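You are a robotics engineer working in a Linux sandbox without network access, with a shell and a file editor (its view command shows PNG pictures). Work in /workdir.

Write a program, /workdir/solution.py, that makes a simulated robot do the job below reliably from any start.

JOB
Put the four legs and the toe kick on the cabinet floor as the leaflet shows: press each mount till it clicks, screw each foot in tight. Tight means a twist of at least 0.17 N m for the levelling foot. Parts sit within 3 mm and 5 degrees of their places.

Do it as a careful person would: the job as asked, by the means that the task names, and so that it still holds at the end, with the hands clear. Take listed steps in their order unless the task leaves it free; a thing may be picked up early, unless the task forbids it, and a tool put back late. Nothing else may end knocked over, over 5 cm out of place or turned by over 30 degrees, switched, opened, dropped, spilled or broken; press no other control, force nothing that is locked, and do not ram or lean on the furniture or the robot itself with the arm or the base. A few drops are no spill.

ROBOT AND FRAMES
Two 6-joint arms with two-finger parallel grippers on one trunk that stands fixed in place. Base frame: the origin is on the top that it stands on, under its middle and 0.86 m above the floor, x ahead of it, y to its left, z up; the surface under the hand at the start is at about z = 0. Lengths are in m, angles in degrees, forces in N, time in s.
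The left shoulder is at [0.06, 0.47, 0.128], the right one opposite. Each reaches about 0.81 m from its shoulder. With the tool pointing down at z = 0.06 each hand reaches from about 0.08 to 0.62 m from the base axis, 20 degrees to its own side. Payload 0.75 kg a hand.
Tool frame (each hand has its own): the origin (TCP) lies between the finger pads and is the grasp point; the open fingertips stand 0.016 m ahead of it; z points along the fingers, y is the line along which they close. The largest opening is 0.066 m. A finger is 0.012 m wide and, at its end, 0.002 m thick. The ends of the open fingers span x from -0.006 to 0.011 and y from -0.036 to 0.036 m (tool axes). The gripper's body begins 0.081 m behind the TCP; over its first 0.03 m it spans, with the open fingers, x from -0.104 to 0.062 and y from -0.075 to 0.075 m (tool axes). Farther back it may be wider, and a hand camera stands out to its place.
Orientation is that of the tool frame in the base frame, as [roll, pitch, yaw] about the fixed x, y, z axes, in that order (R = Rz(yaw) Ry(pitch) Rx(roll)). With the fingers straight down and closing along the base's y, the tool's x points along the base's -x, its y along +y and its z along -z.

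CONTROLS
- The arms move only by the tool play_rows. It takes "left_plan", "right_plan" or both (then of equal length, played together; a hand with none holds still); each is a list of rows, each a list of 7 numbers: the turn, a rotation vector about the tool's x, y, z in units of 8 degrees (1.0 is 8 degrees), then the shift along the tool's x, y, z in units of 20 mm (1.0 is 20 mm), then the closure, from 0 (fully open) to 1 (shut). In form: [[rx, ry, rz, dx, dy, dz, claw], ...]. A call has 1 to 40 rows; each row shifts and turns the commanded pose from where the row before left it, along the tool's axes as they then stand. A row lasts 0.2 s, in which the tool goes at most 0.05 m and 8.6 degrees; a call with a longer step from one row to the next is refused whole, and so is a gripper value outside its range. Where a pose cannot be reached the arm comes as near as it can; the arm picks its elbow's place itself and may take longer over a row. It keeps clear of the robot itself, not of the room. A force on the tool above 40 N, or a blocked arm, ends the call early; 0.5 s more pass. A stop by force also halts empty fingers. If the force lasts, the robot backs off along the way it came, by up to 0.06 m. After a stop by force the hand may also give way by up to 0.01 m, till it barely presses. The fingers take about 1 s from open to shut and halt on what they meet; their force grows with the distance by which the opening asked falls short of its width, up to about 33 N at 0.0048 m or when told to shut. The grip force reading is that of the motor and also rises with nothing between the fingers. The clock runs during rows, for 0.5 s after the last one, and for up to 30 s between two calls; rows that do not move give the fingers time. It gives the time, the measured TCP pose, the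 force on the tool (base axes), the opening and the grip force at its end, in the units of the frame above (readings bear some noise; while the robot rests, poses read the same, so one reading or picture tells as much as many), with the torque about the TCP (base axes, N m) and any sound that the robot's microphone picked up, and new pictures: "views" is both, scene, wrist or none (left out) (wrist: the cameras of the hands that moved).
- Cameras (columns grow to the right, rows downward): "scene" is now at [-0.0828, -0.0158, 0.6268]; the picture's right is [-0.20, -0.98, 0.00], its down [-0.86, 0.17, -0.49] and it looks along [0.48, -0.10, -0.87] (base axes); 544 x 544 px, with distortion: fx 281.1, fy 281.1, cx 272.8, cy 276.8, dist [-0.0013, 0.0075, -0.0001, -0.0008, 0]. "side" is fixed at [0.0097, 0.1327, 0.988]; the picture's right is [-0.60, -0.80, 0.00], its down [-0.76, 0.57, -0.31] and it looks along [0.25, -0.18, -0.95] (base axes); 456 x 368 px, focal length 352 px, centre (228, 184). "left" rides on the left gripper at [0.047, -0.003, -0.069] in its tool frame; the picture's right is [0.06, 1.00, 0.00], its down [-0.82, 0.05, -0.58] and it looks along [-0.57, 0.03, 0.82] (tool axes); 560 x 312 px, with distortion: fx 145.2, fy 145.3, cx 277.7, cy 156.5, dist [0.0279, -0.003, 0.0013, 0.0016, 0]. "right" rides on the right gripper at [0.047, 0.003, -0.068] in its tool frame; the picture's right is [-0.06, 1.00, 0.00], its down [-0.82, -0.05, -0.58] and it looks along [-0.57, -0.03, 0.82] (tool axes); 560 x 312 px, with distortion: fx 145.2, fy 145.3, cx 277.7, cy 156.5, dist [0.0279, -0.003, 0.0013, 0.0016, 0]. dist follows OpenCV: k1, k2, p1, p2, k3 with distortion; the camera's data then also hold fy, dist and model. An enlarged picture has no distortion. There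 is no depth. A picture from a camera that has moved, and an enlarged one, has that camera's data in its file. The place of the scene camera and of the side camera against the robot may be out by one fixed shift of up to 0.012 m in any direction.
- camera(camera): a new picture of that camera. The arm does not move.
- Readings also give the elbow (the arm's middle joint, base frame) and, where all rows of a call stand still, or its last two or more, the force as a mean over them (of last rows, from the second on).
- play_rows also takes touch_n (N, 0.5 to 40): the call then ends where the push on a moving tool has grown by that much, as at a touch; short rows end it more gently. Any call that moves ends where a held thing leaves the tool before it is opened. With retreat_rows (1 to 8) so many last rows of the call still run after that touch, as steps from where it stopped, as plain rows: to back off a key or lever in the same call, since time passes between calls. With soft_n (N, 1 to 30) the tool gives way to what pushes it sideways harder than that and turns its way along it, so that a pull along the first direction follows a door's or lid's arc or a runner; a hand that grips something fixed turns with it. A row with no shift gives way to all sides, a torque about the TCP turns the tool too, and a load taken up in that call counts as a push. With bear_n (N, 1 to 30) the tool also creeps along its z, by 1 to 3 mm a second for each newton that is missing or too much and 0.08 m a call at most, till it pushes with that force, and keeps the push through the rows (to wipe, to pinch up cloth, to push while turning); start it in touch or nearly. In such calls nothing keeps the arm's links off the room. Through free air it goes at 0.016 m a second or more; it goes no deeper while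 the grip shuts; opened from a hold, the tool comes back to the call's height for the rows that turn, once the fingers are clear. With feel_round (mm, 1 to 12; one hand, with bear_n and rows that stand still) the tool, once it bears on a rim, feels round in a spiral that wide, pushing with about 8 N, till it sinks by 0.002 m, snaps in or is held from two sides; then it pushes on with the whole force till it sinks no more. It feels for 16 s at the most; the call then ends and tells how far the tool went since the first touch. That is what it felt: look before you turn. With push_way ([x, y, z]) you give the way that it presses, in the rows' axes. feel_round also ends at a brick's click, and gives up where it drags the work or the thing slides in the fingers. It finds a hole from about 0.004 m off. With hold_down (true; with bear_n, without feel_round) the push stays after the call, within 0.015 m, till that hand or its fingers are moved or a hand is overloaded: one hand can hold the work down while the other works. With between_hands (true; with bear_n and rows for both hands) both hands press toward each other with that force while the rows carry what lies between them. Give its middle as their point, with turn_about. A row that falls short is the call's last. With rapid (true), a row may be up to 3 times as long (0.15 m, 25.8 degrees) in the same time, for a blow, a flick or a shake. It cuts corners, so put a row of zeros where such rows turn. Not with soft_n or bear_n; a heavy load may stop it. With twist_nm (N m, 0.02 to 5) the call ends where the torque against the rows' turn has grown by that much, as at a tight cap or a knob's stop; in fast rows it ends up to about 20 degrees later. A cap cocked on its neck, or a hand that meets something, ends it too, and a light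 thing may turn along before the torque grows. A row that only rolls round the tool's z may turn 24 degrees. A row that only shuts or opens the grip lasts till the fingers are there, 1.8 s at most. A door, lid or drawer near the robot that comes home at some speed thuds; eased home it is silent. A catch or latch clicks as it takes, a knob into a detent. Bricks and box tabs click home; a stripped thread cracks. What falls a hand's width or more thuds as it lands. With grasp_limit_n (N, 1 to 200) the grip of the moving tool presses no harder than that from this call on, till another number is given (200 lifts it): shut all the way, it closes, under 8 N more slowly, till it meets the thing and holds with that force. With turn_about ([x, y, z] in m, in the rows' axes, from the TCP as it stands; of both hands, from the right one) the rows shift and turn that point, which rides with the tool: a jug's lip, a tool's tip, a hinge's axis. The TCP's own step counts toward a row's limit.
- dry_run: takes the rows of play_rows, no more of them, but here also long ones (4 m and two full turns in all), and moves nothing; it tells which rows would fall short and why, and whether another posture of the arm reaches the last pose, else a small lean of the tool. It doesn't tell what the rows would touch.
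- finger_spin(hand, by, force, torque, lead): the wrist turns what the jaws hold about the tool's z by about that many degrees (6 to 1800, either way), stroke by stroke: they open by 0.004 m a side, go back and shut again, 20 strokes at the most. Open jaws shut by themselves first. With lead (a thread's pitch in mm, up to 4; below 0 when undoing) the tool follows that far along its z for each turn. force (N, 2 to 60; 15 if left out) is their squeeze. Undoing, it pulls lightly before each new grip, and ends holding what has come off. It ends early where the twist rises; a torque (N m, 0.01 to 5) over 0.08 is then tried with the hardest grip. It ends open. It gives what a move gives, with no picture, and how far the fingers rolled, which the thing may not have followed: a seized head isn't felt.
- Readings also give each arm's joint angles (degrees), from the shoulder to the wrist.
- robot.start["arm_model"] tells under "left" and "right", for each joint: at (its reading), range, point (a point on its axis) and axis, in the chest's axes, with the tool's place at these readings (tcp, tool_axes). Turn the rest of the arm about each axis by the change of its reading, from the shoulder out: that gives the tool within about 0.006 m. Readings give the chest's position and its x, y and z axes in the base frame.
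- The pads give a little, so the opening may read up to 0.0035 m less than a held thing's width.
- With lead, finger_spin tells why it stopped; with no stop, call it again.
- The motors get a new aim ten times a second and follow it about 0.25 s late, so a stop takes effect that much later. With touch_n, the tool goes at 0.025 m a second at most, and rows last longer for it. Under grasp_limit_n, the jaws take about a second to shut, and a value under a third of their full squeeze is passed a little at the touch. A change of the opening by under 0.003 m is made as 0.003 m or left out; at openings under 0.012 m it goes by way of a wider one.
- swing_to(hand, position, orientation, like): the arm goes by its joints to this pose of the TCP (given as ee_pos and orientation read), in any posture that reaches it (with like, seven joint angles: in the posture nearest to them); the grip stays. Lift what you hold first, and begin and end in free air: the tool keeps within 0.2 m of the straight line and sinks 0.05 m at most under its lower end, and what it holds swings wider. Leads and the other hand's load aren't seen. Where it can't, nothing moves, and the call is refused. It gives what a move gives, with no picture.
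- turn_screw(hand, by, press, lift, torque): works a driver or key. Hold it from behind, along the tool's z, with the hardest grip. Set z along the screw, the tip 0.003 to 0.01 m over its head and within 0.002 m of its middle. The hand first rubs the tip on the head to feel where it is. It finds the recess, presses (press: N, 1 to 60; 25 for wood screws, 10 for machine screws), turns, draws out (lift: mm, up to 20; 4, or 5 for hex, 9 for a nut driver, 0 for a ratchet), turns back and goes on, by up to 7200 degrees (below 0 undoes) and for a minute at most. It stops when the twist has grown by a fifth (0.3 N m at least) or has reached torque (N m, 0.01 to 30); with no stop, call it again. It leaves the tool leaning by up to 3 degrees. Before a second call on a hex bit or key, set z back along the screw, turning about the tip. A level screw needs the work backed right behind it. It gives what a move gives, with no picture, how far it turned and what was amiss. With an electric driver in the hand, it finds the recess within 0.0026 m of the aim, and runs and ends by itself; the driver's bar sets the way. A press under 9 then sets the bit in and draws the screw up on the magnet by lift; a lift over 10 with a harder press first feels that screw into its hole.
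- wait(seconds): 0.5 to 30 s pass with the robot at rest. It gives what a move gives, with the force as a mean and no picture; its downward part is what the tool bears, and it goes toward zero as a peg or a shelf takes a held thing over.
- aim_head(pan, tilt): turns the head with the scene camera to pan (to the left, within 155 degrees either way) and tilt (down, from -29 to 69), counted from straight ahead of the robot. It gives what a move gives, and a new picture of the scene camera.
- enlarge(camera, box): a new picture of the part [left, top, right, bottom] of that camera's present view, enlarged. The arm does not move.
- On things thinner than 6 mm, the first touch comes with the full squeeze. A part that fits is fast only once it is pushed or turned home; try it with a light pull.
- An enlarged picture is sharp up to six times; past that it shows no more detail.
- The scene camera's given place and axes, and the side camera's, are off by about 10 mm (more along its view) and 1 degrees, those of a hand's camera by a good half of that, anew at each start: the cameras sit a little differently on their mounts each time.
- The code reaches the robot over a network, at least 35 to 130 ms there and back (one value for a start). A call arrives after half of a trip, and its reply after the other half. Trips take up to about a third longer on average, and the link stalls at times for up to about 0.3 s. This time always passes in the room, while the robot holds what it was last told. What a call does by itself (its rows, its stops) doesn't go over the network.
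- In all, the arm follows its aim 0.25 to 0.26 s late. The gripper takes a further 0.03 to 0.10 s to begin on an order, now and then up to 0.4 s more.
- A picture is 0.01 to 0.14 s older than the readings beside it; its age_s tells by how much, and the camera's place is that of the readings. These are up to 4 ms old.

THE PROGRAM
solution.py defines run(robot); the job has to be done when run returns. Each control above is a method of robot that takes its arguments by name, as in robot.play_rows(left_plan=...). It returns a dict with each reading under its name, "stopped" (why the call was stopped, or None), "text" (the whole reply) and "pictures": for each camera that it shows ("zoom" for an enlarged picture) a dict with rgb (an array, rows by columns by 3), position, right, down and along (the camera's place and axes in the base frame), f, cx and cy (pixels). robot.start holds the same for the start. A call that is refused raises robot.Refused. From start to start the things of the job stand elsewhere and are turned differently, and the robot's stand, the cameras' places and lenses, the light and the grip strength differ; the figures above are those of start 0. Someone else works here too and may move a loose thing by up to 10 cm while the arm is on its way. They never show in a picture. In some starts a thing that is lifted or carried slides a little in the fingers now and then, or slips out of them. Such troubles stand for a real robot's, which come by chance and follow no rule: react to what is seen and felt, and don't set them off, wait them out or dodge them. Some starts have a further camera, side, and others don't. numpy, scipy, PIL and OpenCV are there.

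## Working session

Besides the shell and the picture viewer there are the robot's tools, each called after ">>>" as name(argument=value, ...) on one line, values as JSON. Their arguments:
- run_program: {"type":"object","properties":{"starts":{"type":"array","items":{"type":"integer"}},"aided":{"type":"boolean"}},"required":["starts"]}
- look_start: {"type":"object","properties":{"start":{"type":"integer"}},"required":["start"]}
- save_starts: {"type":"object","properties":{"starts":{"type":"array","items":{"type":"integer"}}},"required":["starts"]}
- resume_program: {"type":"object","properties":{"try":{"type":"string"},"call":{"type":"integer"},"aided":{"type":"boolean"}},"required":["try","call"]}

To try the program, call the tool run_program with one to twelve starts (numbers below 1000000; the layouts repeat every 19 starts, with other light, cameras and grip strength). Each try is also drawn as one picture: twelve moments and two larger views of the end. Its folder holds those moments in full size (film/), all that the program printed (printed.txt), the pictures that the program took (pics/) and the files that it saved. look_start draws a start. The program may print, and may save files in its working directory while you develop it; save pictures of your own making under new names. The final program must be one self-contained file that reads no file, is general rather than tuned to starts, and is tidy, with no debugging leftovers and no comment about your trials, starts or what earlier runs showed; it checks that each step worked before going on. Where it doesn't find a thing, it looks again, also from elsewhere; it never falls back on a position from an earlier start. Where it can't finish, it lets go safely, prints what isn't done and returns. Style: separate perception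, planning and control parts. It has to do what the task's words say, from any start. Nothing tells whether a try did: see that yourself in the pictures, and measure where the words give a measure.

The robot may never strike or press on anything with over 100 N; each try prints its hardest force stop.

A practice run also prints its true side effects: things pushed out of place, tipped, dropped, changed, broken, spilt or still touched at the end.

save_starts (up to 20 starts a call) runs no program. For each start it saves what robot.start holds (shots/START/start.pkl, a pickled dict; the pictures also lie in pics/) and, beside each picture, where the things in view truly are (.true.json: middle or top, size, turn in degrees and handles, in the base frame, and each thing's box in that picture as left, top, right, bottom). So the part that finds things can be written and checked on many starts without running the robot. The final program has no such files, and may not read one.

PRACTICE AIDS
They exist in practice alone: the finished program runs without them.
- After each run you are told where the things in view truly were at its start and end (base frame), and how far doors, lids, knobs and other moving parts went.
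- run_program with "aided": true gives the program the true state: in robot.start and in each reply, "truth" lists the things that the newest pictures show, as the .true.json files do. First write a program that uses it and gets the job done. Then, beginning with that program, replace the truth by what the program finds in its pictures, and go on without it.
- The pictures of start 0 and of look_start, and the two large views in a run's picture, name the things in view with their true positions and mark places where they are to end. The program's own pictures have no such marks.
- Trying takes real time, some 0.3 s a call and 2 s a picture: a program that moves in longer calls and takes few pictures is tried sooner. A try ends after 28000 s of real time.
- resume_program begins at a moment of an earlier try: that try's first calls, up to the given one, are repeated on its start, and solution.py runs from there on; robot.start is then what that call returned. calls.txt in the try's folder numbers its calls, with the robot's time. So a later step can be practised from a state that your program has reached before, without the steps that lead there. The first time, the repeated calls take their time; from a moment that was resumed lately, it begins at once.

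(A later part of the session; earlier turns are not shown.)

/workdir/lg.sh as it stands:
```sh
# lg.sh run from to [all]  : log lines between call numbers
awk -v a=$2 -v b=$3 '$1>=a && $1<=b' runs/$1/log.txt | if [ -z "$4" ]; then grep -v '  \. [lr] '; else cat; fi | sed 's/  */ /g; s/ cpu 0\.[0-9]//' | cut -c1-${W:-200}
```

View /workdir/runs/039_start39/film.png

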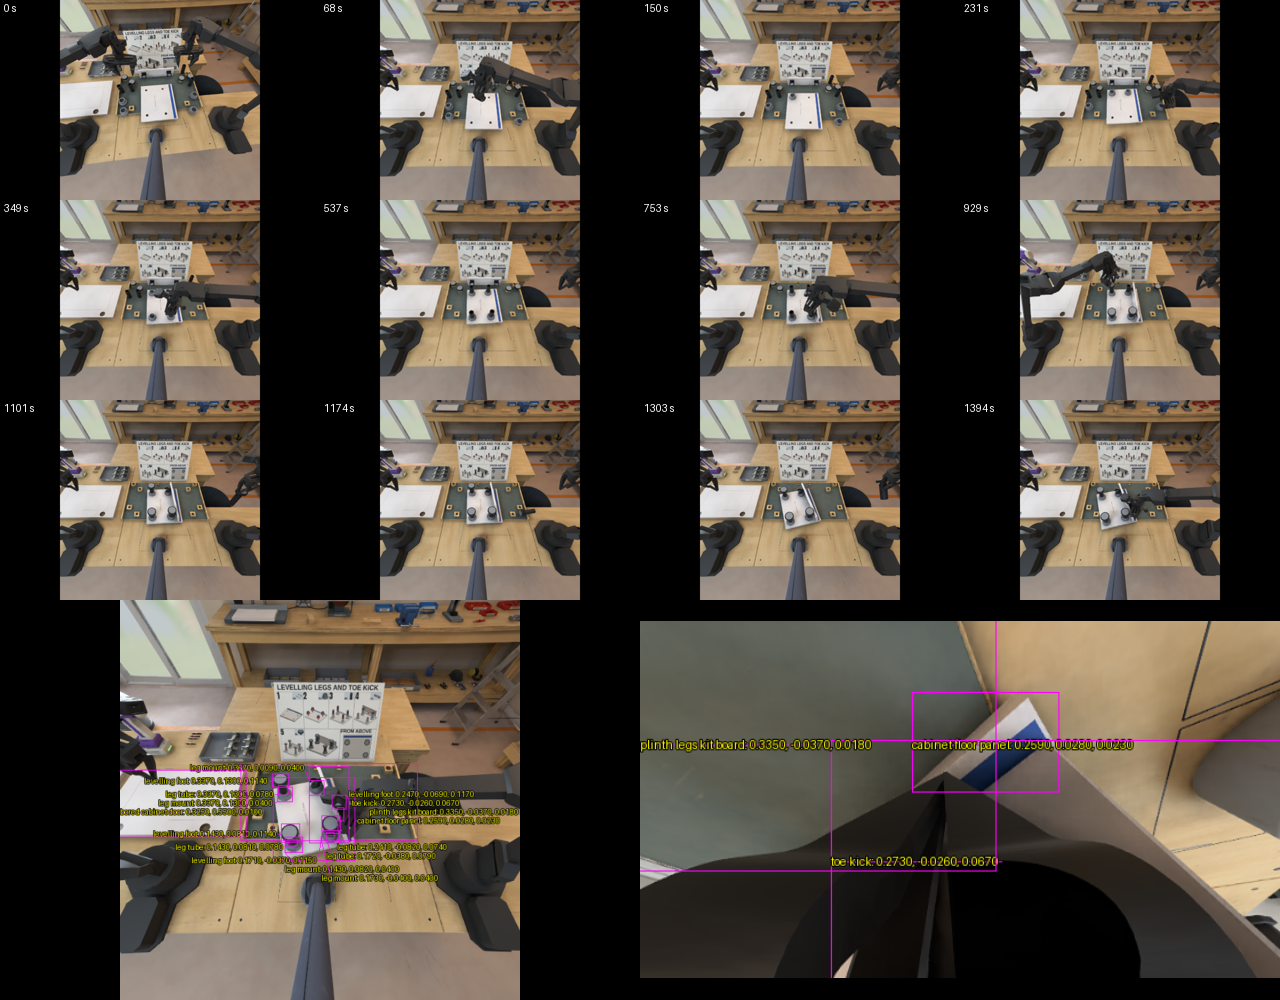

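```bash
cd /workdir && W=190 sh lg.sh 039_start39 814 893 all
```

```text
 814 1039.7 LOC at_placed foot share 0.72/85 at [365.8 64.8 113.8] tilt 0.2 d [0.2 0.5 0.4] 0.2° TRUE [373. 56. 114.] tilt 0 yaw 54.0 err [-7.2 8.8 -0.2]
 814 1039.7 == STEP foot home 12 placed 12
 814 1039.7 pick [foot@[ 435. -305. 31.]/4°] [foot1] 
 814 1039.7 plan pick Move(1.3 right [ 432.8 -305.3 52.6]/4°/-179 66 [foot@[ 435. -305. 31.]/4° foot@[ 0. 0. 22.]/179°])
 815 1048.2 . l 34 [229.6 434. 278.8] 2.0° q6 1 F [ 3.3 -2.6 2.9] tz 0.08 gap 66.1 
 816 1051.6 . r 14 [ 428.3 -307.8 129.1] 4.2° q6 22 F [-7. -3.6 -1. ] tz 0.05 gap 66.1 
 817 1051.6 LOC at_loose foot share 0.71/82 at [ 434.9 -305.3 31.5] tilt 0.2 d [ 0.3 -0.1 0.8] 0.2° TRUE [ 442. -315. 30.] tilt 4 yaw -96.0 err [-7.1 9.7 1.5]
 817 1051.6 LOC at_loose foot share 0.88/100 at [ 436.7 -305.3 30.1] tilt 5.5 d [ 2. -0.1 -0.6] 0.7° TRUE [ 442. -315. 30.] tilt 4 yaw -96.0 err [-5.3 9.7 0.1]
 817 1051.6 plan pick Move(1.1 right [ 434.6 -305.3 52. ]/5°/-179 66 [foot@[ 437. -305. 30.]/5° foot@[ 0. 0. 22.]/179°])
 818 1054.0 . r 4 [ 430.6 -305.3 86.1] 5.2° q6 22 F [ 1.9 -0.5 4.1] tz 0.05 gap 66.1 
 819 1054.0 LOC at_loose foot share 0.62/70 at [ 435.6 -305.2 31.2] tilt 0.1 d [-1.1 0.1 1. ] 0.1° TRUE [ 442. -315. 30.] tilt 4 yaw -96.0 err [-6.4 9.8 1.2]
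 819 1054.0 LOC at_loose foot share 0.80/90 at [ 436.7 -305.2 30.4] tilt 5.1 d [0.1 0.1 0.3] 0.5° TRUE [ 442. -315. 30.] tilt 4 yaw -96.0 err [-5.3 9.8 0.4]
 819 1054.0 close_in right [ 434.6 -305.2 52.3]/5°/-179 
 819 1054.0 approach [ 434.6 -305.2 52.3]/5°/-179 [-0.003, 0.0, 0.035] 3 0.001 
 820 1055.8 . r 3 [ 432.5 -304.1 75. ] 5.6° q6 23 F [1. 0.1 3.1] tz 0.02 gap 66.1 
 821 1057.1 . r 3 [ 432.5 -304.2 64.4] 5.6° q6 23 F [1.7 1.2 3. ] tz -0.11 gap 66.1 
 822 1058.3 . r 3 [ 433.7 -305.3 51.9] 5.6° q6 23 F [0.4 1.4 2.7] tz -0.08 gap 66.1 
 822 1058.3 grip 0 
 823 1060.0 . r 1 [ 433.7 -305.6 52. ] 5.6° q6 23 F [-1.3 0.1 5.4] tz -0.03 gap 50.1 
 823 1060.0 work_loose right foot@[ 436. -306. 30.]/5° 
 824 1061.3 . r 3 [ 437.5 -304.4 54.6] 0.6° q6 20 F [-7.3 -2.1 -0.4] tz -0.12 gap 50.1 
 825 1062.5 . r 3 [ 437.4 -308.1 69.6] 0.5° q6 20 F [-0.8 -0.7 -5.1] tz 0.04 gap 50.1 
 825 1062.5 withdraw right [0.0, 0.0, 0.045] 
 826 1064.3 . r 6 [ 436.9 -308.6 114.1] 0.5° q6 20 F [ 0.3 -0.5 -4.6] tz 0.02 gap 50.1 
 827 1064.3 LOC in_hand foot share 0.70/76 at [ 437.6 -309. 92.3] tilt 0.3 d [ 0.6 -0.3 0.2] 0.7° TRUE [ 443. -318. 92.] tilt 0 yaw -96.0 err [-5.4 9. 0.3]
 827 1064.3 == STEP foot home 12 placed 12
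 827 1064.3 deliver right [foot1] 
 827 1064.3 plan put Move(0.4 right [372.1 -60.6 135.8]/0°/-86 66 foot1)
 827 1064.3 insert right Move(0.4 right [372.1 -60.6 135.8]/0°/-86 66 foot1) 
 827 1064.3 line_up right foot1 [372.1 -60.6 135.8]/0°/-86 
 828 1069.4 . r 19 [369.8 -25.2 172.3] 0.8° q6 -40 F [ -8.3 -12.4 -5. ] tz -0.06 gap 50.1 
 829 1069.4 LOC at_panel panel share 0.93/28 at [271.1 -20.2 32.1] tilt 0.0 d [0.2 0.2 0.1] 0.0° TRUE [278. -30. 23.] tilt 0 yaw -177.0 err [-6.9 9.8 0.1]
 830 1069.4 LOC at_placed tube share 0.94/87 at [373.6 -59.6 78.7] tilt 0.7 d [0.6 0.3 0.1] 0.7° TRUE [380. -69. 78.] tilt 1 yaw -128.0 err [-6.4 9.4 0.7]
 831 1069.4 LOC in_hand foot share 0.76/83 at [370.3 -24.4 150.4] tilt 0.3 d [-0. 0.1 -0.1] 0.3° TRUE [377. -34. 151.] tilt 1 yaw -5.0 err [-6.7 9.6 -0.6]
 832 1071.6 . r 5 [371.6 -58.6 160.4] 0.2° q6 -42 F [7. 9.9 3.1] tz -0.12 gap 50.1 
 833 1071.6 LOC in_hand foot share 0.73/80 at [371.9 -57.9 138.5] tilt 0.7 d [ 0. 0. -0.1] 0.1° TRUE [378. -68. 139.] tilt 1 yaw -5.0 err [-6.1 10.1 -0.5]
 833 1071.6 approach [373.6 -60.2 159.5]/0°/-87 [0.0, 0.0, 0.012] 2 0.0006 
 834 1072.9 . r 2 [373. -62.9 169.5] 0.9° q6 -43 F [ 5.1 7.2 -0.8] tz -0.08 gap 50.1 
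 835 1074.1 . r 3 [374.4 -57.8 161.5] 0.9° q6 -43 F [-5.2 -5.4 -1. ] tz -0.11 gap 50.1 
 836 1075.1 . r 2 [374.7 -59.7 156.3] 0.4° q6 -43 F [ 9.4 12.4 2.4] tz -0.1 gap 50.1 
 837 1076.2 . r 2 [374.1 -61.5 158.2] 0.3° q6 -43 F [6.5 7.9 0.3] tz -0.07 gap 50.1 
 838 1077.2 . r 2 [374.2 -61.4 158.3] 0.4° q6 -43 F [ 1.3 0.6 -1. ] tz -0.1 gap 50.1 
 839 1078.2 . r 2 [374.4 -61. 158.6] 0.5° q6 -43 F [-3.8 -5.6 -3.6] tz -0.07 gap 50.1 
 840 1079.2 . r 2 [373.2 -59.6 158.6] 0.5° q6 -43 F [ 0.4 -0.8 -0.9] tz -0.02 gap 50.1 
 840 1079.2 press [373.6 -60.2 136. ]/0°/-87 9 None 
 841 1080.2 . r 2 [372.3 -60.2 154.9] 0.2° q6 -43 F [5.7 6.1 3.9] tz -0.09 gap 50.1 
 842 1081.3 . r 2 [372.7 -60.2 151.9] 0.3° q6 -43 F [3.3 6.1 3.3] tz -0.08 gap 50.1 
 843 1082.3 . r 2 [372.8 -59.7 149.9] 0.5° q6 -43 F [4.7 5.9 2.1] tz -0.09 gap 50.1 
 844 1083.3 . r 2 [372.9 -60.3 147.3] 0.3° q6 -43 F [4.4 6.5 2.9] tz -0.07 gap 50.1 
 845 1084.3 . r 2 [373. -60.1 144.7] 0.5° q6 -43 F [3.9 6.2 3. ] tz -0.11 gap 50.1 
 846 1085.3 . r 2 [372.9 -60.3 144.6] 0.6° q6 -43 F [5.9 7.7 7.6] tz -0.08 gap 50.1 
 847 1086.3 . r 2 [373. -60.3 144.6] 0.6° q6 -43 F [ 6.1 7.3 10.3] tz 0.01 gap 50.1 
 847 1086.3 relax 
 848 1087.4 . r 2 [373.2 -60.6 150.2] 0.7° q6 -43 F [-4.9 -4.6 -4.3] tz -0.1 gap 50.1 
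 849 1087.4 LOC in_hand foot share 0.76/83 at [373.7 -59.6 128.3] tilt 0.3 d [ 0. 0. -0.] 0.1° TRUE [380. -70. 129.] tilt 0 yaw -4.0 err [-6.3 10.4 -0.7]
 849 1087.4 withdraw right [0.0, 0.0, 0.034] 
 850 1089.5 . r 5 [373.6 -60.2 188.7] 1.0° q6 -43 F [-10.2 -11.1 -6.2] tz -0.04 gap 50.1 
 850 1089.5 line_up right foot1 [373.6 -60.2 136. ]/0°/-87 
 851 1091.3 . r 5 [372.7 -26.7 174.4] 0.9° q6 -40 F [-10.6 -15.9 -5.4] tz 0.09 gap 50.1 
 852 1091.3 LOC at_panel panel share 0.80/24 at [271.2 -20.6 32. ] tilt 0.0 d [ 0.1 -0.4 0. ] 0.0° TRUE [278. -30. 23.] tilt 0 yaw -177.0 err [-6.8 9.4 0. ]
 853 1091.3 LOC at_placed tube share 0.31/27 at [372.9 -60.9 78.7] tilt 0.3 d [-0. -0.3 0.1] 0.3° TRUE [379. -47. 109.] tilt 12 yaw -131.0 err [ -6.1 -13.9 -30.3]
 853 1091.3 LOC at_placed tube share 0.33/37 at [372. -57. 78.5] tilt 4.8 d [-0.9 3.6 -0.1] 4.8° TRUE [379. -47. 109.] tilt 12 yaw -131.0 err [ -7. -10. -30.5]
 853 1091.3 !! TROUBLE the seat of the foot cannot be made out
 853 1091.3 !! TROUBLE the seat of the foot cannot be made out
 853 1091.3 !! TROUBLE the seat of the foot cannot be made out
 853 1091.3 back_off 
 853 1091.3 relax 
 854 1093.3 . r 2 [373. -27.9 184.8] 1.4° q6 -40 F [-4.7 -5.6 -3.5] tz -0.07 gap 50.1 
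 854 1093.3 withdraw right [0.0, 0.0, 0.05] 
 855 1094.8 . r 4 [374.9 -26.2 209.7] 1.7° q6 -40 F [-4.3 -5.3 -2.2] tz -0.06 gap 50.1 
 855 1094.8 take_stock foot 
 856 1099.6 . r 21 [ 222.7 -414.8 257.4] 2.3° q6 -3 F [2.9 0.9 2.8] tz 0.07 gap 50.1 
 865 1100.7 LOC panel_in panel share 0.97/189 at [270.6 -20.9 32. ] tilt 0.0 d [-0.6 -0.3 0. ] 0.0° TRUE [278. -29. 23.] tilt 0 yaw -177.0 err [-7.4 8.1 0. ]
 865 1100.7 LOC lacks toe kick share 0.50/90 at [269.6 -66.6 71.6] tilt 0.4 d [-2.5 -0.9 -1.2] 0.2° TRUE [282. -85. 68.] tilt 12 yaw -174.0 err [-11.5 4. 3.6]
 865 1100.7 SEAT toe kick@[272. -66. 73.]/0° share 0.40 colour 0.10 sight 0.90 LACKS
 865 1100.7 LOC lacks foot share 0.93/114 at [174.9 -69.3 114.8] tilt 0.5 d [1.7 3. 0.2] 1.0° TRUE [181. -78. 115.] tilt 2 yaw 156.0 err [-6.1 8.7 -0.2]
 865 1100.7 SEAT foot@[173. -72. 114.]/0° share 0.47 colour 0.79 sight 1.00 
 865 1100.7 LOC lacks foot share 0.95/117 at [166. 51.5 114.7] tilt 1.7 d [ 0.2 -0.1 0.5] 0.4° TRUE [173. 43. 114.] tilt 1 yaw -159.0 err [-7. 8.5 0.7]
 865 1100.7 SEAT foot@[166. 52. 114.]/1° share 0.95 colour 0.70 sight 1.00 
 865 1100.7 LOC lacks foot share 0.85/100 at [366. 64. 114.9] tilt 0.5 d [ 0.6 -0.3 1. ] 0.5° TRUE [373. 56. 114.] tilt 0 yaw 54.0 err [-7. 8. 0.9]
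 865 1100.7 SEAT foot@[365. 64. 114.]/0° share 0.85 colour 0.77 sight 1.00 
 865 1100.7 SEARCH panel [270.6 -20.9 32. ]/179°/-176 TRUE [278. -29. 23.] tilt 0 yaw -177.0 err [-7.4 8.1 0. ]
 865 1100.7 take_stock toe kick 
 866 1105.5 . r 4 [ 238.2 -411.2 276.5] 0.8° q6 -0 F [-2.8 -1.6 -6.9] tz 0.08 gap 50.1 
 875 1106.6 LOC panel_in panel share 0.96/188 at [270.6 -20.9 32. ] tilt 0.0 d [0. 0. 0.] 0.0° TRUE [278. -29. 23.] tilt 0 yaw -177.0 err [-7.4 8.1 0. ]
 875 1106.6 LOC lacks toe kick share 0.46/83 at [269.6 -66.4 71.7] tilt 0.5 d [-2.5 -0.8 -1.2] 0.4° TRUE [282. -85. 68.] tilt 12 yaw -174.0 err [-11.5 4.1 3.6]
 875 1106.6 SEAT toe kick@[272. -66. 73.]/0° share 0.35 colour 0.10 sight 0.90 LACKS
 875 1106.6 LOC lacks foot share 0.93/114 at [174.9 -69.3 114.8] tilt 0.5 d [1.7 3. 0.3] 1.0° TRUE [181. -78. 115.] tilt 2 yaw 156.0 err [-6.1 8.7 -0.2]
 875 1106.6 SEAT foot@[173. -72. 114.]/0° share 0.44 colour 0.79 sight 1.00 
 875 1106.6 LOC lacks foot share 0.95/117 at [166. 51.5 114.7] tilt 1.7 d [ 0.2 -0.1 0.5] 0.5° TRUE [173. 43. 114.] tilt 1 yaw -159.0 err [-7. 8.5 0.7]
 875 1106.6 SEAT foot@[166. 52. 114.]/1° share 0.95 colour 0.67 sight 1.00 
 875 1106.6 LOC lacks foot share 0.84/99 at [366. 64. 114.9] tilt 0.5 d [ 0.6 -0.3 1. ] 0.4° TRUE [373. 56. 114.] tilt 0 yaw 54.0 err [-7. 8. 0.9]
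 875 1106.6 SEAT foot@[365. 64. 114.]/0° share 0.83 colour 0.77 sight 1.00 
 875 1106.6 SEARCH panel [270.6 -20.9 32. ]/179°/-176 TRUE [278. -29. 23.] tilt 0 yaw -177.0 err [-7.4 8.1 0. ]
 875 1106.6 == STEP toe kick home 11 placed 12
 875 1106.6 deliver right [] 
 875 1106.6 plan put Move(3.8 right [ 251.7 -215.3 52. ]/0°/-149 66 None) cpu 1.7
 875 1106.6 set_down right Move(3.8 right [ 251.7 -215.3 52. ]/0°/-149 66 None) 
 876 1115.1 . r 15 [ 269. -219.6 114. ] 4.0° q6 20 F [ 6. -2.4 25.1] tz 0.12 gap 50.4 
 877 1115.1 LOC in_hand foot share 0.30/32 at [ 273.4 -219. 92.8] tilt 5.6 d [2.1 0. 0.6] 1.8° TRUE [ 273. -231. 97.] tilt 23 yaw -68.0 err [ 0.4 12. -4.2]
 877 1115.1 LOC in_hand foot share 0.29/30 at [ 270.7 -219.9 100.9] tilt 1.7 d [-0.7 -0.8 8.7] 5.0° TRUE [ 273. -231. 97.] tilt 23 yaw -68.0 err [-2.3 11.1 3.9]
 877 1115.1 approach [ 251.7 -215.3 56. ]/0°/-150 [0.0, 0.0, 0.04] 3 0.003 
 878 1117.9 . r 5 [ 253. -202.6 94.8] 2.7° q6 21 F [ 9.5 4.2 37. ] tz 0.26 gap 48.4 
 878 1117.9 !! TROUBLE the hand met something on its way
 878 1117.9 !! TROUBLE the hand met something on its way
 878 1117.9 back_off 
 878 1117.9 relax 
 879 1118.9 . r 2 [ 252.9 -202.5 94.7] 2.7° q6 21 F [ 6.5 -2.4 19.1] tz 0.29 gap 48.4 
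 879 1118.9 withdraw right [0.0, 0.0, 0.05] 
 880 1120.7 . r 6 [ 239.2 -201.4 130.1] 1.5° q6 21 F [ 0.2 0.2 -5.6] tz 0.03 gap 48.4 
 880 1120.7 take_stock toe kick 
 881 1124.2 . r 14 [ 232.4 -414.3 279.4] 1.7° q6 1 F [-1.2 0.9 -5.6] tz -0.09 gap 48.4 
 890 1125.3 LOC panel_in panel share 0.97/189 at [270.6 -20.9 32. ] tilt 0.0 d [-0. -0. 0.] 0.0° TRUE [278. -29. 23.] tilt 0 yaw -177.0 err [-7.4 8.1 0. ]
 890 1125.3 LOC lacks toe kick share 0.50/89 at [269.8 -66.6 71.7] tilt 0.8 d [-2.2 -0.9 -1.2] 0.5° TRUE [282. -85. 68.] tilt 12 yaw -174.0 err [-11.2 3.9 3.6]
 890 1125.3 SEAT toe kick@[272. -66. 73.]/0° share 0.42 colour 0.00 sight 0.90 LACKS
 890 1125.3 LOC lacks foot share 0.92/113 at [174.7 -69.3 114.8] tilt 0.5 d [1.6 3. 0.2] 0.9° TRUE [181. -78. 115.] tilt 2 yaw 156.0 err [-6.3 8.7 -0.2]
 890 1125.3 SEAT foot@[173. -72. 114.]/0° share 0.43 colour 0.78 sight 1.00 
 890 1125.3 LOC lacks foot share 0.95/116 at [166.6 53.3 114.7] tilt 1.1 d [0.8 1.7 0.5] 0.2° TRUE [174. 45. 114.] tilt 0 yaw -159.0 err [-7.4 8.3 0.7]
 890 1125.3 SEAT foot@[166. 52. 114.]/1° share 0.95 colour 0.73 sight 1.00 
 890 1125.3 LOC lacks foot share 0.82/96 at [365.9 64. 114.9] tilt 0.5 d [ 0.5 -0.4 1. ] 0.5° TRUE [373. 56. 114.] tilt 0 yaw 54.0 err [-7.1 8. 0.9]
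 890 1125.3 SEAT foot@[365. 64. 114.]/0° share 0.82 colour 0.76 sight 1.00 
 890 1125.3 SEARCH panel [270.6 -20.9 32. ]/179°/-176 TRUE [278. -29. 23.] tilt 0 yaw -177.0 err [-7.4 8.1 0. ]
 890 1125.3 == STEP toe kick home 11 placed 12
 890 1125.3 deliver right [] 
 890 1125.3 plan put Move(4.0 right [ 289.2 -253.1 52. ]/0°/-104 66 None) cpu 1.9
 890 1125.3 set_down right Move(4.0 right [ 289.2 -253.1 52. ]/0°/-104 66 None) 
 891 1133.9 . r 14 [ 288.7 -253.4 95.4] 0.4° q6 -34 F [1.1 0.7 6.5] tz -0.16 gap 48.4 
 892 1133.9 LOC in_hand foot share 0.27/27 at [ 290.8 -247.7 76.4] tilt 0.5 d [1.6 5.2 3. ] 0.9° TRUE [ 298. -265. 88.] tilt 40 yaw -14.0 err [ -7.2 17.3 -11.6]
 892 1133.9 LOC in_hand foot share 0.30/29 at [ 291.2 -243.1 73.4] tilt 0.1 d [ 2. 9.8 -0.1] 0.7° TRUE [ 298. -265. 88.] tilt 40 yaw -14.0 err [ -6.8 21.9 -14.6]
 892 1133.9 approach [ 289.2 -253.1 56. ]/0°/-105 [0.0, 0.0, 0.04] 3 0.003 
 893 1135.8 . r 3 [ 291.8 -244.3 89.6] 1.9° q6 -34 F [ 1.6 4.5 14. ] tz 0.09 gap 48.4 
 893 1135.8 !! TROUBLE the hand met something on its way
 893 1135.8 !! TROUBLE the hand met something on its way
 893 1135.8 back_off 
 893 1135.8 relax 
```

```bash
cd /workdir && grep -n "TROUBLE\|== STEP" runs/039_start72/log.txt | cut -c1-100 | awk '{k=$2" "$4" "$5" "$6" "$7" "$8} !s[k]++' | tail -22; W=190 sh lg.sh 039_start72 405 500 | grep -v "SEAT\|lacks" | head -90
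```

```text
512: 332  405.4 == STEP tube home 6 placed 6
560: 367  438.1 == STEP tube home 7 placed 7
584: 382  453.6 == STEP tube home 7 placed 7
647: 425  489.7 == STEP toe kick home 8 placed 8
670: 439  508.5 == STEP toe kick home 8 placed 8
716: 469  537.1       !! TROUBLE the toe kick is not in its seat
739: 481  547.2 == STEP toe kick home 8 placed 8
742: 481  547.2   !! TROUBLE no grasp of the toe kick was found
778: 499  575.5 == STEP tube home 4 placed 8
787: 502  582.4       !! TROUBLE the tube is not in its seat
814: 514  589.4 == STEP tube home 4 placed 7
823: 517  597.8       !! TROUBLE the tube is not in its seat
870: 538  610.9 == STEP mount home 2 placed 6
878: 541  620.3     !! TROUBLE the mount is not in its seat
906: 553  630.0 == STEP mount home 2 placed 5
914: 556  640.5     !! TROUBLE the mount is not in its seat
941: 568  648.9 == STEP mount home 2 placed 4
947: 570  660.8   !! TROUBLE the mount is not where it seemed to be
957: 582  669.9   !! TROUBLE the cabinet floor is not in sight
962: 591  674.5   !! TROUBLE the cabinet floor is not in sight
967: 600  678.8   !! TROUBLE the cabinet floor is not in sight
972: 609  683.2   !! TROUBLE the cabinet floor is not in sight
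 408 478.1 relax 
 410 479.0 LOC in_hand tube share 0.73/76 at [347.7 56.3 78.8] tilt 0.5 d [-0.3 0.3 0.1] 0.8° TRUE [335. 61. 78.] tilt 0 yaw 133.0 err [12.7 -4.7 0.8]
 410 479.0 let_go left 0.0516 
 410 479.0 relax 
 411 480.2 grip 0.0516 
 412 481.4 withdraw left [0.001, 0.001, 0.055] 
 413 483.5 check_seat left tube1 
 414 483.5 LOC at_panel panel share 0.84/138 at [301. -42.5 33.3] tilt 0.1 d [-0.1 0.3 1.3] 0.1° TRUE [290. -38. 23.] tilt 0 yaw -90.0 err [11. -4.5 1.3]
 415 483.5 LOC at_placed tube share 0.70/74 at [347.4 56.2 78.1] tilt 0.3 d [-0.4 -0.1 -1.3] 0.3° TRUE [335. 61. 78.] tilt 0 yaw 133.0 err [12.4 -4.8 0.1]
 415 483.5 take_stock toe kick 
 425 489.7 LOC panel_in panel share 0.99/179 at [300.4 -42.7 32. ] tilt 0.0 d [-0.6 -0.2 0. ] 0.0° TRUE [290. -38. 23.] tilt 0 yaw -90.0 err [10.4 -4.7 0. ]
 425 489.7 SEARCH panel [300.4 -42.7 32. ]/179°/-91 TRUE [290. -38. 23.] tilt 0 yaw -90.0 err [10.4 -4.7 0. ]
 425 489.7 toe kick@[458. -47. 54.]/1° q 0.99 TRUE [462. -40. 54.] tilt 0 yaw -90.0 err [10. -7.4 0.2]
 425 489.7 foot@[435. 150. 30.]/1° q 0.76 TRUE [419. 157. 32.] tilt 0 yaw -90.0 err [15.6 -6.6 -1.5]
 425 489.7 foot@[ 428. -244. 30.]/0° q 0.66 TRUE [ 419. -237. 32.] tilt 0 yaw -90.0 err [ 9.1 -7.4 -1.5]
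 425 489.7 foot@[ 499. -333. 31.]/3° q 0.56 TRUE [ 491. -324. 33.] tilt 4 yaw -29.0 err [ 7.9 -8.6 -2.2]
 425 489.7 foot@[531. 206. 24.]/75° q 0.53 TRUE [519. 215. 23.] tilt 70 yaw 150.0 err [12.4 -8.9 0.8]
 425 489.7 == STEP toe kick home 8 placed 8
 425 489.7 pick [toe kick@[458. -47. 54.]/1°] [toe kick0] 
 425 489.7 plan pick Move(2.2 right [493.6 -51.5 91.1]/20°/-90 34 [toe kick@[458. -47. 54.]/1° toe kick@[ 9. 37. 35.]/159°])
 428 498.6 LOC from_head panel share 1.00/174 at [300.5 -42.6 31.8] tilt 0.0 d [ 0.1 0. -0.2] 0.0° TRUE [290. -38. 23.] tilt 0 yaw -90.0 err [10.5 -4.6 -0.2]
 428 498.6 LOC at_loose toe kick share 0.85/259 at [458.6 -47.2 52.8] tilt 0.5 d [ 1.1 -0. -1.1] 0.5° TRUE [462. -40. 54.] tilt 0 yaw -90.0 err [11.1 -7.4 -1.1]
 428 498.6 plan pick Move(1.5 right [495.2 -51.5 89.5]/19°/-90 34 [toe kick@[459. -47. 53.]/0° toe kick@[ 9. 37. 35.]/159°])
 431 500.5 LOC from_head panel share 0.99/173 at [300.5 -42.7 31.8] tilt 0.0 d [ 0.1 0. -0.2] 0.0° TRUE [290. -38. 23.] tilt 0 yaw -90.0 err [10.5 -4.7 -0.2]
 431 500.5 LOC at_loose toe kick share 0.83/235 at [458.6 -47.3 52.8] tilt 0.6 d [ 0. -0.2 -0. ] 0.6° TRUE [462. -40. 54.] tilt 0 yaw -90.0 err [11.1 -7.5 -1.1]
 431 500.5 close_in right [495.2 -51.7 89.4]/19°/-90 
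 431 500.5 approach [495.2 -51.7 89.4]/19°/-90 [-0.001, -0.012, 0.033] 3 0.002414 
 434 504.4 grip 0 
 435 505.6 work_loose right toe kick@[459. -46. 53.]/0° 
 436 506.7 withdraw right [0.0, 0.0, 0.045] 
 439 508.5 LOC from_head panel share 0.99/171 at [300.4 -42.7 32. ] tilt 0.0 d [ 0. 0. -0.] 0.0° TRUE [290. -38. 23.] tilt 0 yaw -90.0 err [10.4 -4.7 -0. ]
 439 508.5 LOC in_hand toe kick share 0.87/220 at [462.7 -48.2 111.4] tilt 2.1 d [ 1. -0.5 -1.2] 1.0° TRUE [466. -41. 114.] tilt 1 yaw -90.0 err [11.2 -7.4 -2.1]
 439 508.5 == STEP toe kick home 8 placed 8
 439 508.5 deliver right [toe kick0] 
 439 508.5 plan put Move(0.5 right [381.5 -47.5 108.9]/20°/-91 34 toe kick0)
 439 508.5 insert right Move(0.5 right [381.5 -47.5 108.9]/20°/-91 34 toe kick0) 
 439 508.5 line_up right toe kick0 [381.5 -47.5 108.9]/20°/-91 
 441 511.0 LOC at_panel panel share 1.00/70 at [300.4 -42.7 31.8] tilt 0.0 d [-0. -0. -0.2] 0.0° TRUE [290. -38. 23.] tilt 0 yaw -90.0 err [10.4 -4.7 -0.2]
 443 511.0 LOC from_head panel share 0.99/180 at [300.5 -42.6 31.8] tilt 0.0 d [ 0.1 0. -0.1] 0.0° TRUE [290. -38. 23.] tilt 0 yaw -90.0 err [10.5 -4.6 -0.2]
 443 511.0 LOC at_placed tube share 0.71/60 at [ 343. -143.2 78.6] tilt 0.2 d [-0.1 0. -0.1] 0.2° TRUE [ 334. -138. 78.] tilt 0 yaw -54.0 err [ 9. -5.2 0.6]
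 445 511.0 LOC from_head panel share 0.99/179 at [300.5 -42.6 31.8] tilt 0.0 d [ 0.1 0. -0.1] 0.0° TRUE [290. -38. 23.] tilt 0 yaw -90.0 err [10.5 -4.6 -0.2]
 445 511.0 LOC at_placed tube share 0.77/64 at [348. 55.7 76.7] tilt 0.7 d [ 0.6 -0.2 -0. ] 0.7° TRUE [335. 61. 78.] tilt 0 yaw 133.0 err [13. -5.3 -1.3]
 447 511.0 LOC from_head panel share 0.99/179 at [300.5 -42.7 31.9] tilt 0.0 d [0.1 0. 0. ] 0.0° TRUE [290. -38. 23.] tilt 0 yaw -90.0 err [10.5 -4.7 -0.1]
 447 511.0 LOC in_hand toe kick share 0.88/216 at [340.6 -45.3 139.6] tilt 0.8 d [-0. 0.3 -0.6] 0.5° TRUE [344. -40. 142.] tilt 2 yaw -90.0 err [11.1 -5.6 -2.5]
 450 513.2 LOC from_head panel share 0.99/179 at [300.5 -42.7 31.8] tilt 0.0 d [ 0.1 0. -0. ] 0.0° TRUE [290. -38. 23.] tilt 0 yaw -90.0 err [10.5 -4.7 -0.2]
 450 513.2 LOC in_hand toe kick share 0.85/209 at [344.8 -43.6 133.2] tilt 0.4 d [-0.2 -0.4 0.2] 0.1° TRUE [348. -38. 135.] tilt 1 yaw -91.0 err [11.3 -6. -1.7]
 450 513.2 approach [382.2 -47.9 156.3]/20°/-91 [0.0, 0.0, 0.012] 2 0.0006 
 452 515.5 wriggle [382.2 -47.9 146.3]/20°/-91 
 453 523.9 press [382.2 -47.9 109.3]/20°/-91 10 None 
 460 530.5 relax 
 463 531.5 LOC from_head panel share 0.97/119 at [300.6 -42.5 31.9] tilt 0.1 d [0.2 0.1 0. ] 0.0° TRUE [290. -38. 23.] tilt 0 yaw -90.0 err [10.6 -4.5 -0.1]
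 463 531.5 LOC in_hand toe kick share 0.33/70 at [346.8 -47.4 94. ] tilt 1.4 d [-0.7 -0.5 -4.8] 2.0° TRUE [351. -38. 102.] tilt 8 yaw -90.0 err [10.3 -9.6 -8.2]
 463 531.5 LOC in_hand toe kick share 0.53/123 at [347.9 -29.5 101.9] tilt 7.4 d [ 0.5 17.4 3.2] 7.9° TRUE [351. -38. 102.] tilt 8 yaw -90.0 err [11.4 8.2 -0.2]
 463 531.5 let_go right 0.034 
 463 531.5 relax 
 464 534.0 grip 0.034 
 465 535.2 withdraw right [-0.0, -0.019, 0.052] 
 466 537.1 check_seat right toe kick0 
 467 537.1 LOC at_panel panel share 0.98/87 at [300.5 -42.9 31.9] tilt 0.0 d [ 0.1 -0.2 -0.1] 0.0° TRUE [290. -38. 23.] tilt 0 yaw -90.0 err [10.5 -4.9 -0.1]
 469 537.1 LOC from_head panel share 0.80/99 at [300.6 -42.5 31.7] tilt 0.0 d [ 0.1 0.4 -0.1] 0.0° TRUE [290. -38. 23.] tilt 0 yaw -90.0 err [10.6 -4.5 -0.3]
 469 537.1 LOC at_placed toe kick share 0.31/91 at [346.5 -43.2 102. ] tilt 0.7 d [0.7 0.8 0.1] 0.6° TRUE [349. -37. 92.] tilt 10 yaw -90.0 err [12. -6.5 9.9]
 469 537.1 LOC at_placed toe kick share 0.34/105 at [347.7 -43.7 113. ] tilt 1.2 d [ 1.9 0.3 11. ] 1.2° TRUE [349. -37. 92.] tilt 10 yaw -90.0 err [13.2 -7.1 20.8]
 469 537.1 !! TROUBLE the toe kick is not in its seat
 469 537.1 !! TROUBLE the toe kick is not in its seat
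 469 537.1 !! TROUBLE the toe kick is not in its seat
 469 537.1 back_off 
 469 537.1 relax 
 470 539.9 withdraw right [-0.0, -0.018, 0.047] 
 471 541.8 take_stock toe kick 
 481 547.2 LOC panel_in panel share 0.81/100 at [300.5 -42.6 32. ] tilt 0.0 d [-0.1 0.4 0. ] 0.0° TRUE [290. -38. 23.] tilt 0 yaw -90.0 err [10.5 -4.6 0. ]
 481 547.2 SEARCH cpu 16.4 panel [300.5 -42.6 32. ]/179°/-91 TRUE [290. -38. 23.] tilt 0 yaw -90.0 err [10.5 -4.6 0. ]
 481 547.2 foot@[435. 150. 30.]/1° q 0.76 TRUE [419. 157. 32.] tilt 0 yaw -90.0 err [15.6 -6.6 -1.5]
 481 547.2 foot@[ 428. -244. 30.]/0° q 0.64 TRUE [ 419. -237. 32.] tilt 0 yaw -90.0 err [ 9.1 -7.4 -1.5]
 481 547.2 foot@[ 499. -332. 31.]/3° q 0.54 TRUE [ 491. -324. 33.] tilt 4 yaw -29.0 err [ 7.8 -8.5 -2.2]
 481 547.2 foot@[531. 206. 24.]/74° q 0.54 TRUE [519. 215. 23.] tilt 70 yaw 150.0 err [12.4 -8.9 0.8]
 481 547.2 toe kick@[571. -75. 37.]/45° q 0.50 TRUE [349. -37. 92.] tilt 10 yaw -90.0 err [212.5 -42.4 -45.4]
 481 547.2 == STEP toe kick home 8 placed 8
 481 547.2 pick [toe kick@[571. -75. 37.]/45°] [toe kick0] 
 481 547.2 plan pick Move(inf None None None None) cpu 1.4
 481 547.2 !! TROUBLE no grasp of the toe kick was found
 481 547.2 back_off 
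 481 547.2 take_stock toe kick 
 490 570.2 LOC panel_in panel share 0.56/101 at [300.5 -42.5 32. ] tilt 0.0 d [-0. 0. 0.] 0.0° TRUE [290. -38. 23.] tilt 0 yaw -90.0 err [10.5 -4.5 0. ]
 490 570.2 LOC panel_in panel share 0.55/109 at [357.4 447.1 31.9] tilt 0.0 d [ 2.4 -7.9 -0.1] 0.0° TRUE [290. -38. 23.] tilt 0 yaw -90.0 err [ 67.4 485.1 -0.1]
 490 570.2 SEARCH panel [357.4 447.1 32. ]/179°/89 TRUE [290. -38. 23.] tilt 0 yaw -90.0 err [ 67.4 485.1 0. ]
 490 570.2 foot@[435. 150. 30.]/1° q 0.76 TRUE [419. 157. 32.] tilt 0 yaw -90.0 err [15.6 -6.6 -1.5]
 490 570.2 foot@[ 428. -244. 30.]/0° q 0.63 TRUE [ 419. -237. 32.] tilt 0 yaw -90.0 err [ 9.1 -7.4 -1.6]
 490 570.2 foot@[ 499. -332. 31.]/3° q 0.56 TRUE [ 491. -324. 33.] tilt 4 yaw -29.0 err [ 7.8 -8.5 -2.2]
 490 570.2 toe kick@[575. -77. 34.]/45° q 0.54 TRUE [349. -37. 92.] tilt 10 yaw -90.0 err [216.3 -44. -47.7]
 490 570.2 foot@[532. 206. 24.]/74° q 0.50 TRUE [519. 215. 23.] tilt 70 yaw 150.0 err [12.5 -8.9 0.7]
```

```bash
cd /workdir && W=150 sh lg.sh 039_start72 450 466 all | grep -v LOC; cat ovs.py | head -30; ls runs/039_start72/ov | grep -E "^04(63|69|81|90)"
```

```text
 450 513.2 approach [382.2 -47.9 156.3]/20°/-91 [0.0, 0.0, 0.012] 2 0.0006 
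 451 514.6 . r 2 [381.5 -48.2 163.9] 20.3° q6 -45 F [0.8 1.3 1. ] tz 0.02 gap 11.4 
 452 515.5 . r 2 [382.1 -47.8 155.2] 19.6° q6 -45 F [-3. -2.9 -1. ] tz -0.09 gap 11.4 
 452 515.5 wriggle [382.2 -47.9 146.3]/20°/-91 
 453 523.9 . r 39 [385.1 -47.1 150.6] 20.8° q6 -46 F [-7.1 -7.3 -2.3] tz -0.1 gap 11.4 
 453 523.9 press [382.2 -47.9 109.3]/20°/-91 10 None 
 454 524.8 . r 2 [384.3 -47.6 149.3] 20.7° q6 -46 F [1.3 1.6 3.7] tz -0.08 gap 11.4 
 455 525.8 . r 2 [384.3 -48. 147.8] 20.6° q6 -46 F [2.3 1.2 4.8] tz -0.02 gap 11.4 
 456 526.7 . r 2 [384.3 -48.1 146.9] 20.5° q6 -46 F [2.1 1.2 4.6] tz 0.01 gap 11.4 
 457 527.6 . r 2 [384.3 -48.8 144.3] 20.4° q6 -46 F [4. 2.8 6.5] tz 0.07 gap 11.4 
 458 528.6 . r 2 [384.4 -49.1 143.5] 20.4° q6 -46 F [3.6 3. 9.6] tz 0.11 gap 11.4 
 459 529.5 . r 2 [384.2 -50.5 135.8] 19.2° q6 -46 F [-0.6 -0.7 6.2] tz 0.16 gap 11.4 
 460 530.5 . r 2 [384.4 -50.2 135.3] 19.6° q6 -46 F [ 3.6 0.1 13.1] tz 0.3 gap 11.7 
 460 530.5 relax 
 461 531.5 . r 2 [383.9 -50.6 136.4] 19.5° q6 -46 F [-7. -7.9 -6.4] tz -0.01 gap 11.4 
 463 531.5 let_go right 0.034 
 463 531.5 relax 
 464 534.0 . r 2 [383.9 -50.7 136.8] 19.4° q6 -46 F [-8.4 -8.9 -7.4] tz -0.11 gap 11.4 
 464 534.0 grip 0.034 
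 465 535.2 . r 1 [384.4 -49. 139.2] 19.9° q6 -46 F [-2.7 -3.1 -2.3] tz 0.01 gap 34.5 
 465 535.2 withdraw right [-0.0, -0.019, 0.052] 
 466 537.1 . r 7 [385.8 -69. 193.1] 20.2° q6 -46 F [ 0.2 0.9 -3.8] tz 0.05 gap 34.5 
 466 537.1 check_seat right toe kick0 
# ovs.py file.pkl... : overlay of stored fits
import sys,devrun,dev,cv2
from devrun import *
ims=[]
for f in sys.argv[1:]:
    D=load(f)
    if 'picture' in D: continue
    for p in D['pictures']:
        im=overlay(p,[Body(D['shape'],D['pose'])],scale=1.4); ims+= [cv2.resize(p.rgb,im.shape[1::-1]),im]
dev.tile(ims,4)
0463_kick.pkl
0463_panel.pkl
0469_kick.pkl
0469_panel.pkl
0481_survey.jpg
0481_survey.pkl
0490_survey.jpg
0490_survey.pkl
```

```bash
cd /workdir && grep -n "TROUBLE\|== STEP" runs/039_start94/log.txt | cut -c1-100 | awk '{k=$2" "$4" "$5" "$6" "$7" "$8} !s[k]++' | tail -26 | head -10; W=170 sh lg.sh 039_start94 440 490 all | grep -v "SEAT\|lacks\|from_head" | head -70
```

```text
579: 364  473.0 == STEP tube home 6 placed 6
602: 378  493.0 == STEP tube home 6 placed 6
647: 410  524.7 == STEP tube home 7 placed 7
668: 422  537.9 == STEP tube home 7 placed 7
732: 466  576.2 == STEP toe kick home 8 placed 8
753: 478  595.9   !! TROUBLE the toe kick is not in the fingers
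775: 489  603.4 == STEP toe kick home 8 placed 8
778: 489  603.4   !! TROUBLE no grasp of the toe kick was found
796: 498  622.6 == STEP toe kick home 8 placed 8
799: 498  622.6   !! TROUBLE no grasp of the toe kick was found
 440 554.8 . r 2 [373. -19.3 127.9] 0.8° q6 -45 F [-4.2 -6.4 4.9] tz 0.1 gap 29.0 
 441 555.8 . r 2 [372.8 -19. 125.3] 0.8° q6 -45 F [ 6.3 6.5 15.5] tz 0.09 gap 29.0 
 442 556.8 . r 2 [372.8 -19. 124.9] 0.8° q6 -45 F [ 4.6 5.1 16.9] tz 0.08 gap 29.0 
 443 557.8 . r 2 [372.9 -19.1 124.1] 0.7° q6 -45 F [ 0.8 1.7 16.8] tz 0.08 gap 29.0 
 444 558.9 . r 2 [372.7 -19.1 120.7] 0.7° q6 -38 F [-1.9 -3.4 16.8] tz 0.18 gap 29.0 
 445 559.9 . r 2 [372.7 -19.1 120.2] 0.7° q6 -38 F [ 3.7 2.6 21.7] tz 0.12 gap 29.0 
 446 561.1 . r 3 [373.4 -19.2 112.1] 1.4° q6 -51 F [-2. -3. 16.5] tz -0.17 gap 29.0 
 447 562.1 . r 2 [373.2 -19. 109.8] 1.0° q6 -51 F [ 4.6 4.5 20.9] tz -0.07 gap 29.0 
 448 563.1 . r 2 [373.2 -19.1 108.6] 0.9° q6 -51 F [ 4.2 7.2 22.2] tz -0.09 gap 29.0 
 449 564.3 . r 3 [372.9 -19.6 108.3] 0.8° q6 -39 F [ 4.8 4.2 27.9] tz 0.22 gap 29.0 
 449 564.3 relax 
 450 565.2 . r 2 [372.8 -19.4 108.3] 0.8° q6 -39 F [1.6 2.3 0.4] tz 0.05 gap 29.0 
 451 565.2 LOC in_hand tube share 0.81/86 at [372.4 -19.9 78.6] tilt 0.3 d [ 0. -0. 0.4] 0.2° TRUE [383. -42. 78.] tilt 0 yaw -98.0 err [-10.6 22.1 0.6]
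 451 565.2 let_go right 0.0516 
 451 565.2 relax 
 452 566.5 . r 2 [372.8 -19.4 108.4] 0.8° q6 -39 F [ -7.1 -10. -7. ] tz 0.01 gap 29.0 
 452 566.5 grip 0.0516 
 453 567.9 . r 1 [373.1 -19.1 107.9] 0.7° q6 -39 F [3.4 4.8 0.8] tz 0.0 gap 52.0 
 453 567.9 withdraw right [0.001, 0.0, 0.055] 
 454 569.9 . r 7 [373.1 -18.4 164. ] 1.0° q6 -39 F [-10.1 -12.3 -5.1] tz -0.02 gap 52.0 
 454 569.9 check_seat right tube0 
 455 569.9 LOC at_panel panel share 1.00/178 at [318.3 75.5 32.2] tilt 0.1 d [0.1 0.2 0.2] 0.1° TRUE [327. 53. 23.] tilt 0 yaw -84.0 err [-8.7 22.5 0.2]
 456 569.9 LOC at_placed tube share 0.92/98 at [372.4 -19.4 78.7] tilt 0.3 d [-0.3 -0.2 -0.2] 0.3° TRUE [383. -42. 78.] tilt 0 yaw -98.0 err [-10.6 22.6 0.7]
 456 569.9 take_stock toe kick 
 457 575.1 . r 22 [ 222.9 -396.1 274.7] 3.3° q6 -2 F [2.8 1.9 3.8] tz 0.08 gap 52.0 
 466 576.2 LOC panel_in panel share 0.98/177 at [317.7 75.3 32. ] tilt 0.0 d [-0.5 -0.2 0. ] 0.0° TRUE [327. 53. 23.] tilt 0 yaw -84.0 err [-9.3 22.3 0. ]
 466 576.2 SEARCH panel [317.7 75.3 32. ]/179°/-84 TRUE [327. 53. 23.] tilt 0 yaw -84.0 err [-9.3 22.3 0. ]
 466 576.2 toe kick@[485. 93. 53.]/1° q 0.98 TRUE [510. 73. 54.] tilt 0 yaw -89.0 err [-10.4 20.3 -0.2]
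 466 576.2 foot@[527. -94. 30.]/0° q 0.77 TRUE [ 538. -114. 30.] tilt 0 yaw 101.0 err [-11.2 20.5 0.1]
 466 576.2 foot@[508. 379. 30.]/2° q 0.71 TRUE [512. 357. 33.] tilt 2 yaw -78.0 err [-4.1 21.6 -2.6]
 466 576.2 foot@[ 514. -165. 30.]/1° q 0.67 TRUE [ 524. -185. 32.] tilt 0 yaw -89.0 err [-9.6 19.9 -1.9]
 466 576.2 foot@[458. 291. 30.]/1° q 0.65 TRUE [463. 269. 32.] tilt 0 yaw -89.0 err [-5. 22.1 -1.9]
 466 576.2 == STEP toe kick home 8 placed 8
 466 576.2 pick [toe kick@[485. 93. 53.]/1°] [toe kick0] 
 466 576.2 plan pick Move(2.7 left [521. 97.1 90.8]/19°/89 34 [toe kick@[485. 93. 53.]/1° toe kick@[ 9. -37. 35.]/159°])
 467 585.1 . l 22 [521.7 123.7 158.4] 19.4° q6 58 F [-15. 9.2 -4.2] tz 0.05 gap 34.5 
 469 585.1 LOC at_loose toe kick share 0.82/238 at [485.5 93.3 53. ] tilt 0.7 d [ 0.4 0.1 -0.3] 0.7° TRUE [510. 73. 54.] tilt 0 yaw -89.0 err [-10. 20.3 -0.8]
 469 585.1 plan pick Move(2.1 left [522.1 97.2 89.8]/19°/90 34 [toe kick@[486. 93. 53.]/0° toe kick@[ 9. -37. 35.]/159°])
 470 587.2 . l 4 [522.3 109.7 123. ] 19.6° q6 59 F [ 2.3 -0.4 4.2] tz 0.06 gap 34.5 
 472 587.2 LOC at_loose toe kick share 0.80/223 at [485.2 93.3 53.2] tilt 0.6 d [-0.3 0. 0.2] 0.6° TRUE [510. 73. 54.] tilt 0 yaw -89.0 err [-10.3 20.3 -0.6]
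 472 587.2 close_in left [521.8 97.2 90. ]/19°/90 
 472 587.2 approach [521.8 97.2 90. ]/19°/90 [-0.0, 0.012, 0.033] 3 0.002293 
 473 589.0 . l 3 [520.4 105.6 109.9] 19.8° q6 59 F [ 2.4 -1.1 3. ] tz 0.06 gap 34.5 
 474 590.2 . l 3 [521.6 101.8 100.3] 19.9° q6 60 F [-2.2 2.2 2.4] tz 0.02 gap 34.5 
 475 591.4 . l 3 [521.1 97.6 89.2] 19.9° q6 60 F [-5.1 3.4 2.1] tz 0.1 gap 34.5 
 475 591.4 grip 0 
 476 592.6 . l 1 [522.1 96.3 87.3] 20.0° q6 60 F [ 7.1 -4.1 5.6] tz 0.02 gap 11.5 
 476 592.6 work_loose left toe kick@[486. 92. 50.]/0° 
 477 593.8 . l 3 [520.8 97.8 101.9] 19.7° q6 59 F [-14.1 9.7 -5.9] tz -0.08 gap 11.5 
 477 593.8 withdraw left [0.0, 0.0, 0.045] 
 478 595.9 . l 6 [522. 97.6 151.9] 19.8° q6 55 F [-2. 2.2 -0.4] tz 0.02 gap 0.0 stopped in row 6 (left hand): the held thing left the tool; the commanded pose is now the 
 478 595.9 !! TROUBLE the toe kick is not in the fingers
 478 595.9 back_off 
 478 595.9 relax 
 479 596.9 . l 2 [522.2 97.7 151.9] 19.7° q6 55 F [-2. 1.3 0.2] tz -0.03 gap 0.0 
 479 596.9 withdraw left [-0.001, 0.017, 0.047] 
 479 596.9 take_stock toe kick 
 480 602.3 . l 24 [232.3 451.9 277.4] 3.8° q6 1 F [ 3.8 -1.8 3.1] tz -0.01 gap 0.0 
 489 603.4 LOC panel_in panel share 0.99/178 at [317.7 75.3 32. ] tilt 0.0 d [0. 0. 0.] 0.0° TRUE [327. 53. 23.] tilt 0 yaw -84.0 err [-9.3 22.3 0. ]
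 489 603.4 SEARCH cpu 13.3 panel [317.7 75.3 32. ]/179°/-84 TRUE [327. 53. 23.] tilt 0 yaw -84.0 err [-9.3 22.3 0. ]
 489 603.4 foot@[527. -94. 30.]/0° q 0.80 TRUE [ 538. -114. 30.] tilt 0 yaw 101.0 err [-11.3 20.5 0. ]
 489 603.4 foot@[ 514. -165. 30.]/1° q 0.69 TRUE [ 524. -185. 32.] tilt 0 yaw -89.0 err [-9.6 20. -1.9]
 489 603.4 foot@[508. 379. 30.]/2° q 0.68 TRUE [512. 357. 33.] tilt 2 yaw -78.0 err [-4.1 21.6 -2.6]
 489 603.4 foot@[458. 291. 30.]/1° q 0.64 TRUE [463. 269. 32.] tilt 0 yaw -89.0 err [-5. 22.2 -1.9]
 489 603.4 toe kick@[624. 118. 16.]/42° q 0.50 TRUE [492. 71. 35.] tilt 48 yaw -87.0 err [121. 46. -9.6]
 489 603.4 == STEP toe kick home 8 placed 8
 489 603.4 pick [toe kick@[624. 118. 16.]/42°] [toe kick0] 
 489 603.4 plan pick Move(inf None None None None)
 489 603.4 !! TROUBLE no grasp of the toe kick was found
 489 603.4 back_off 
```

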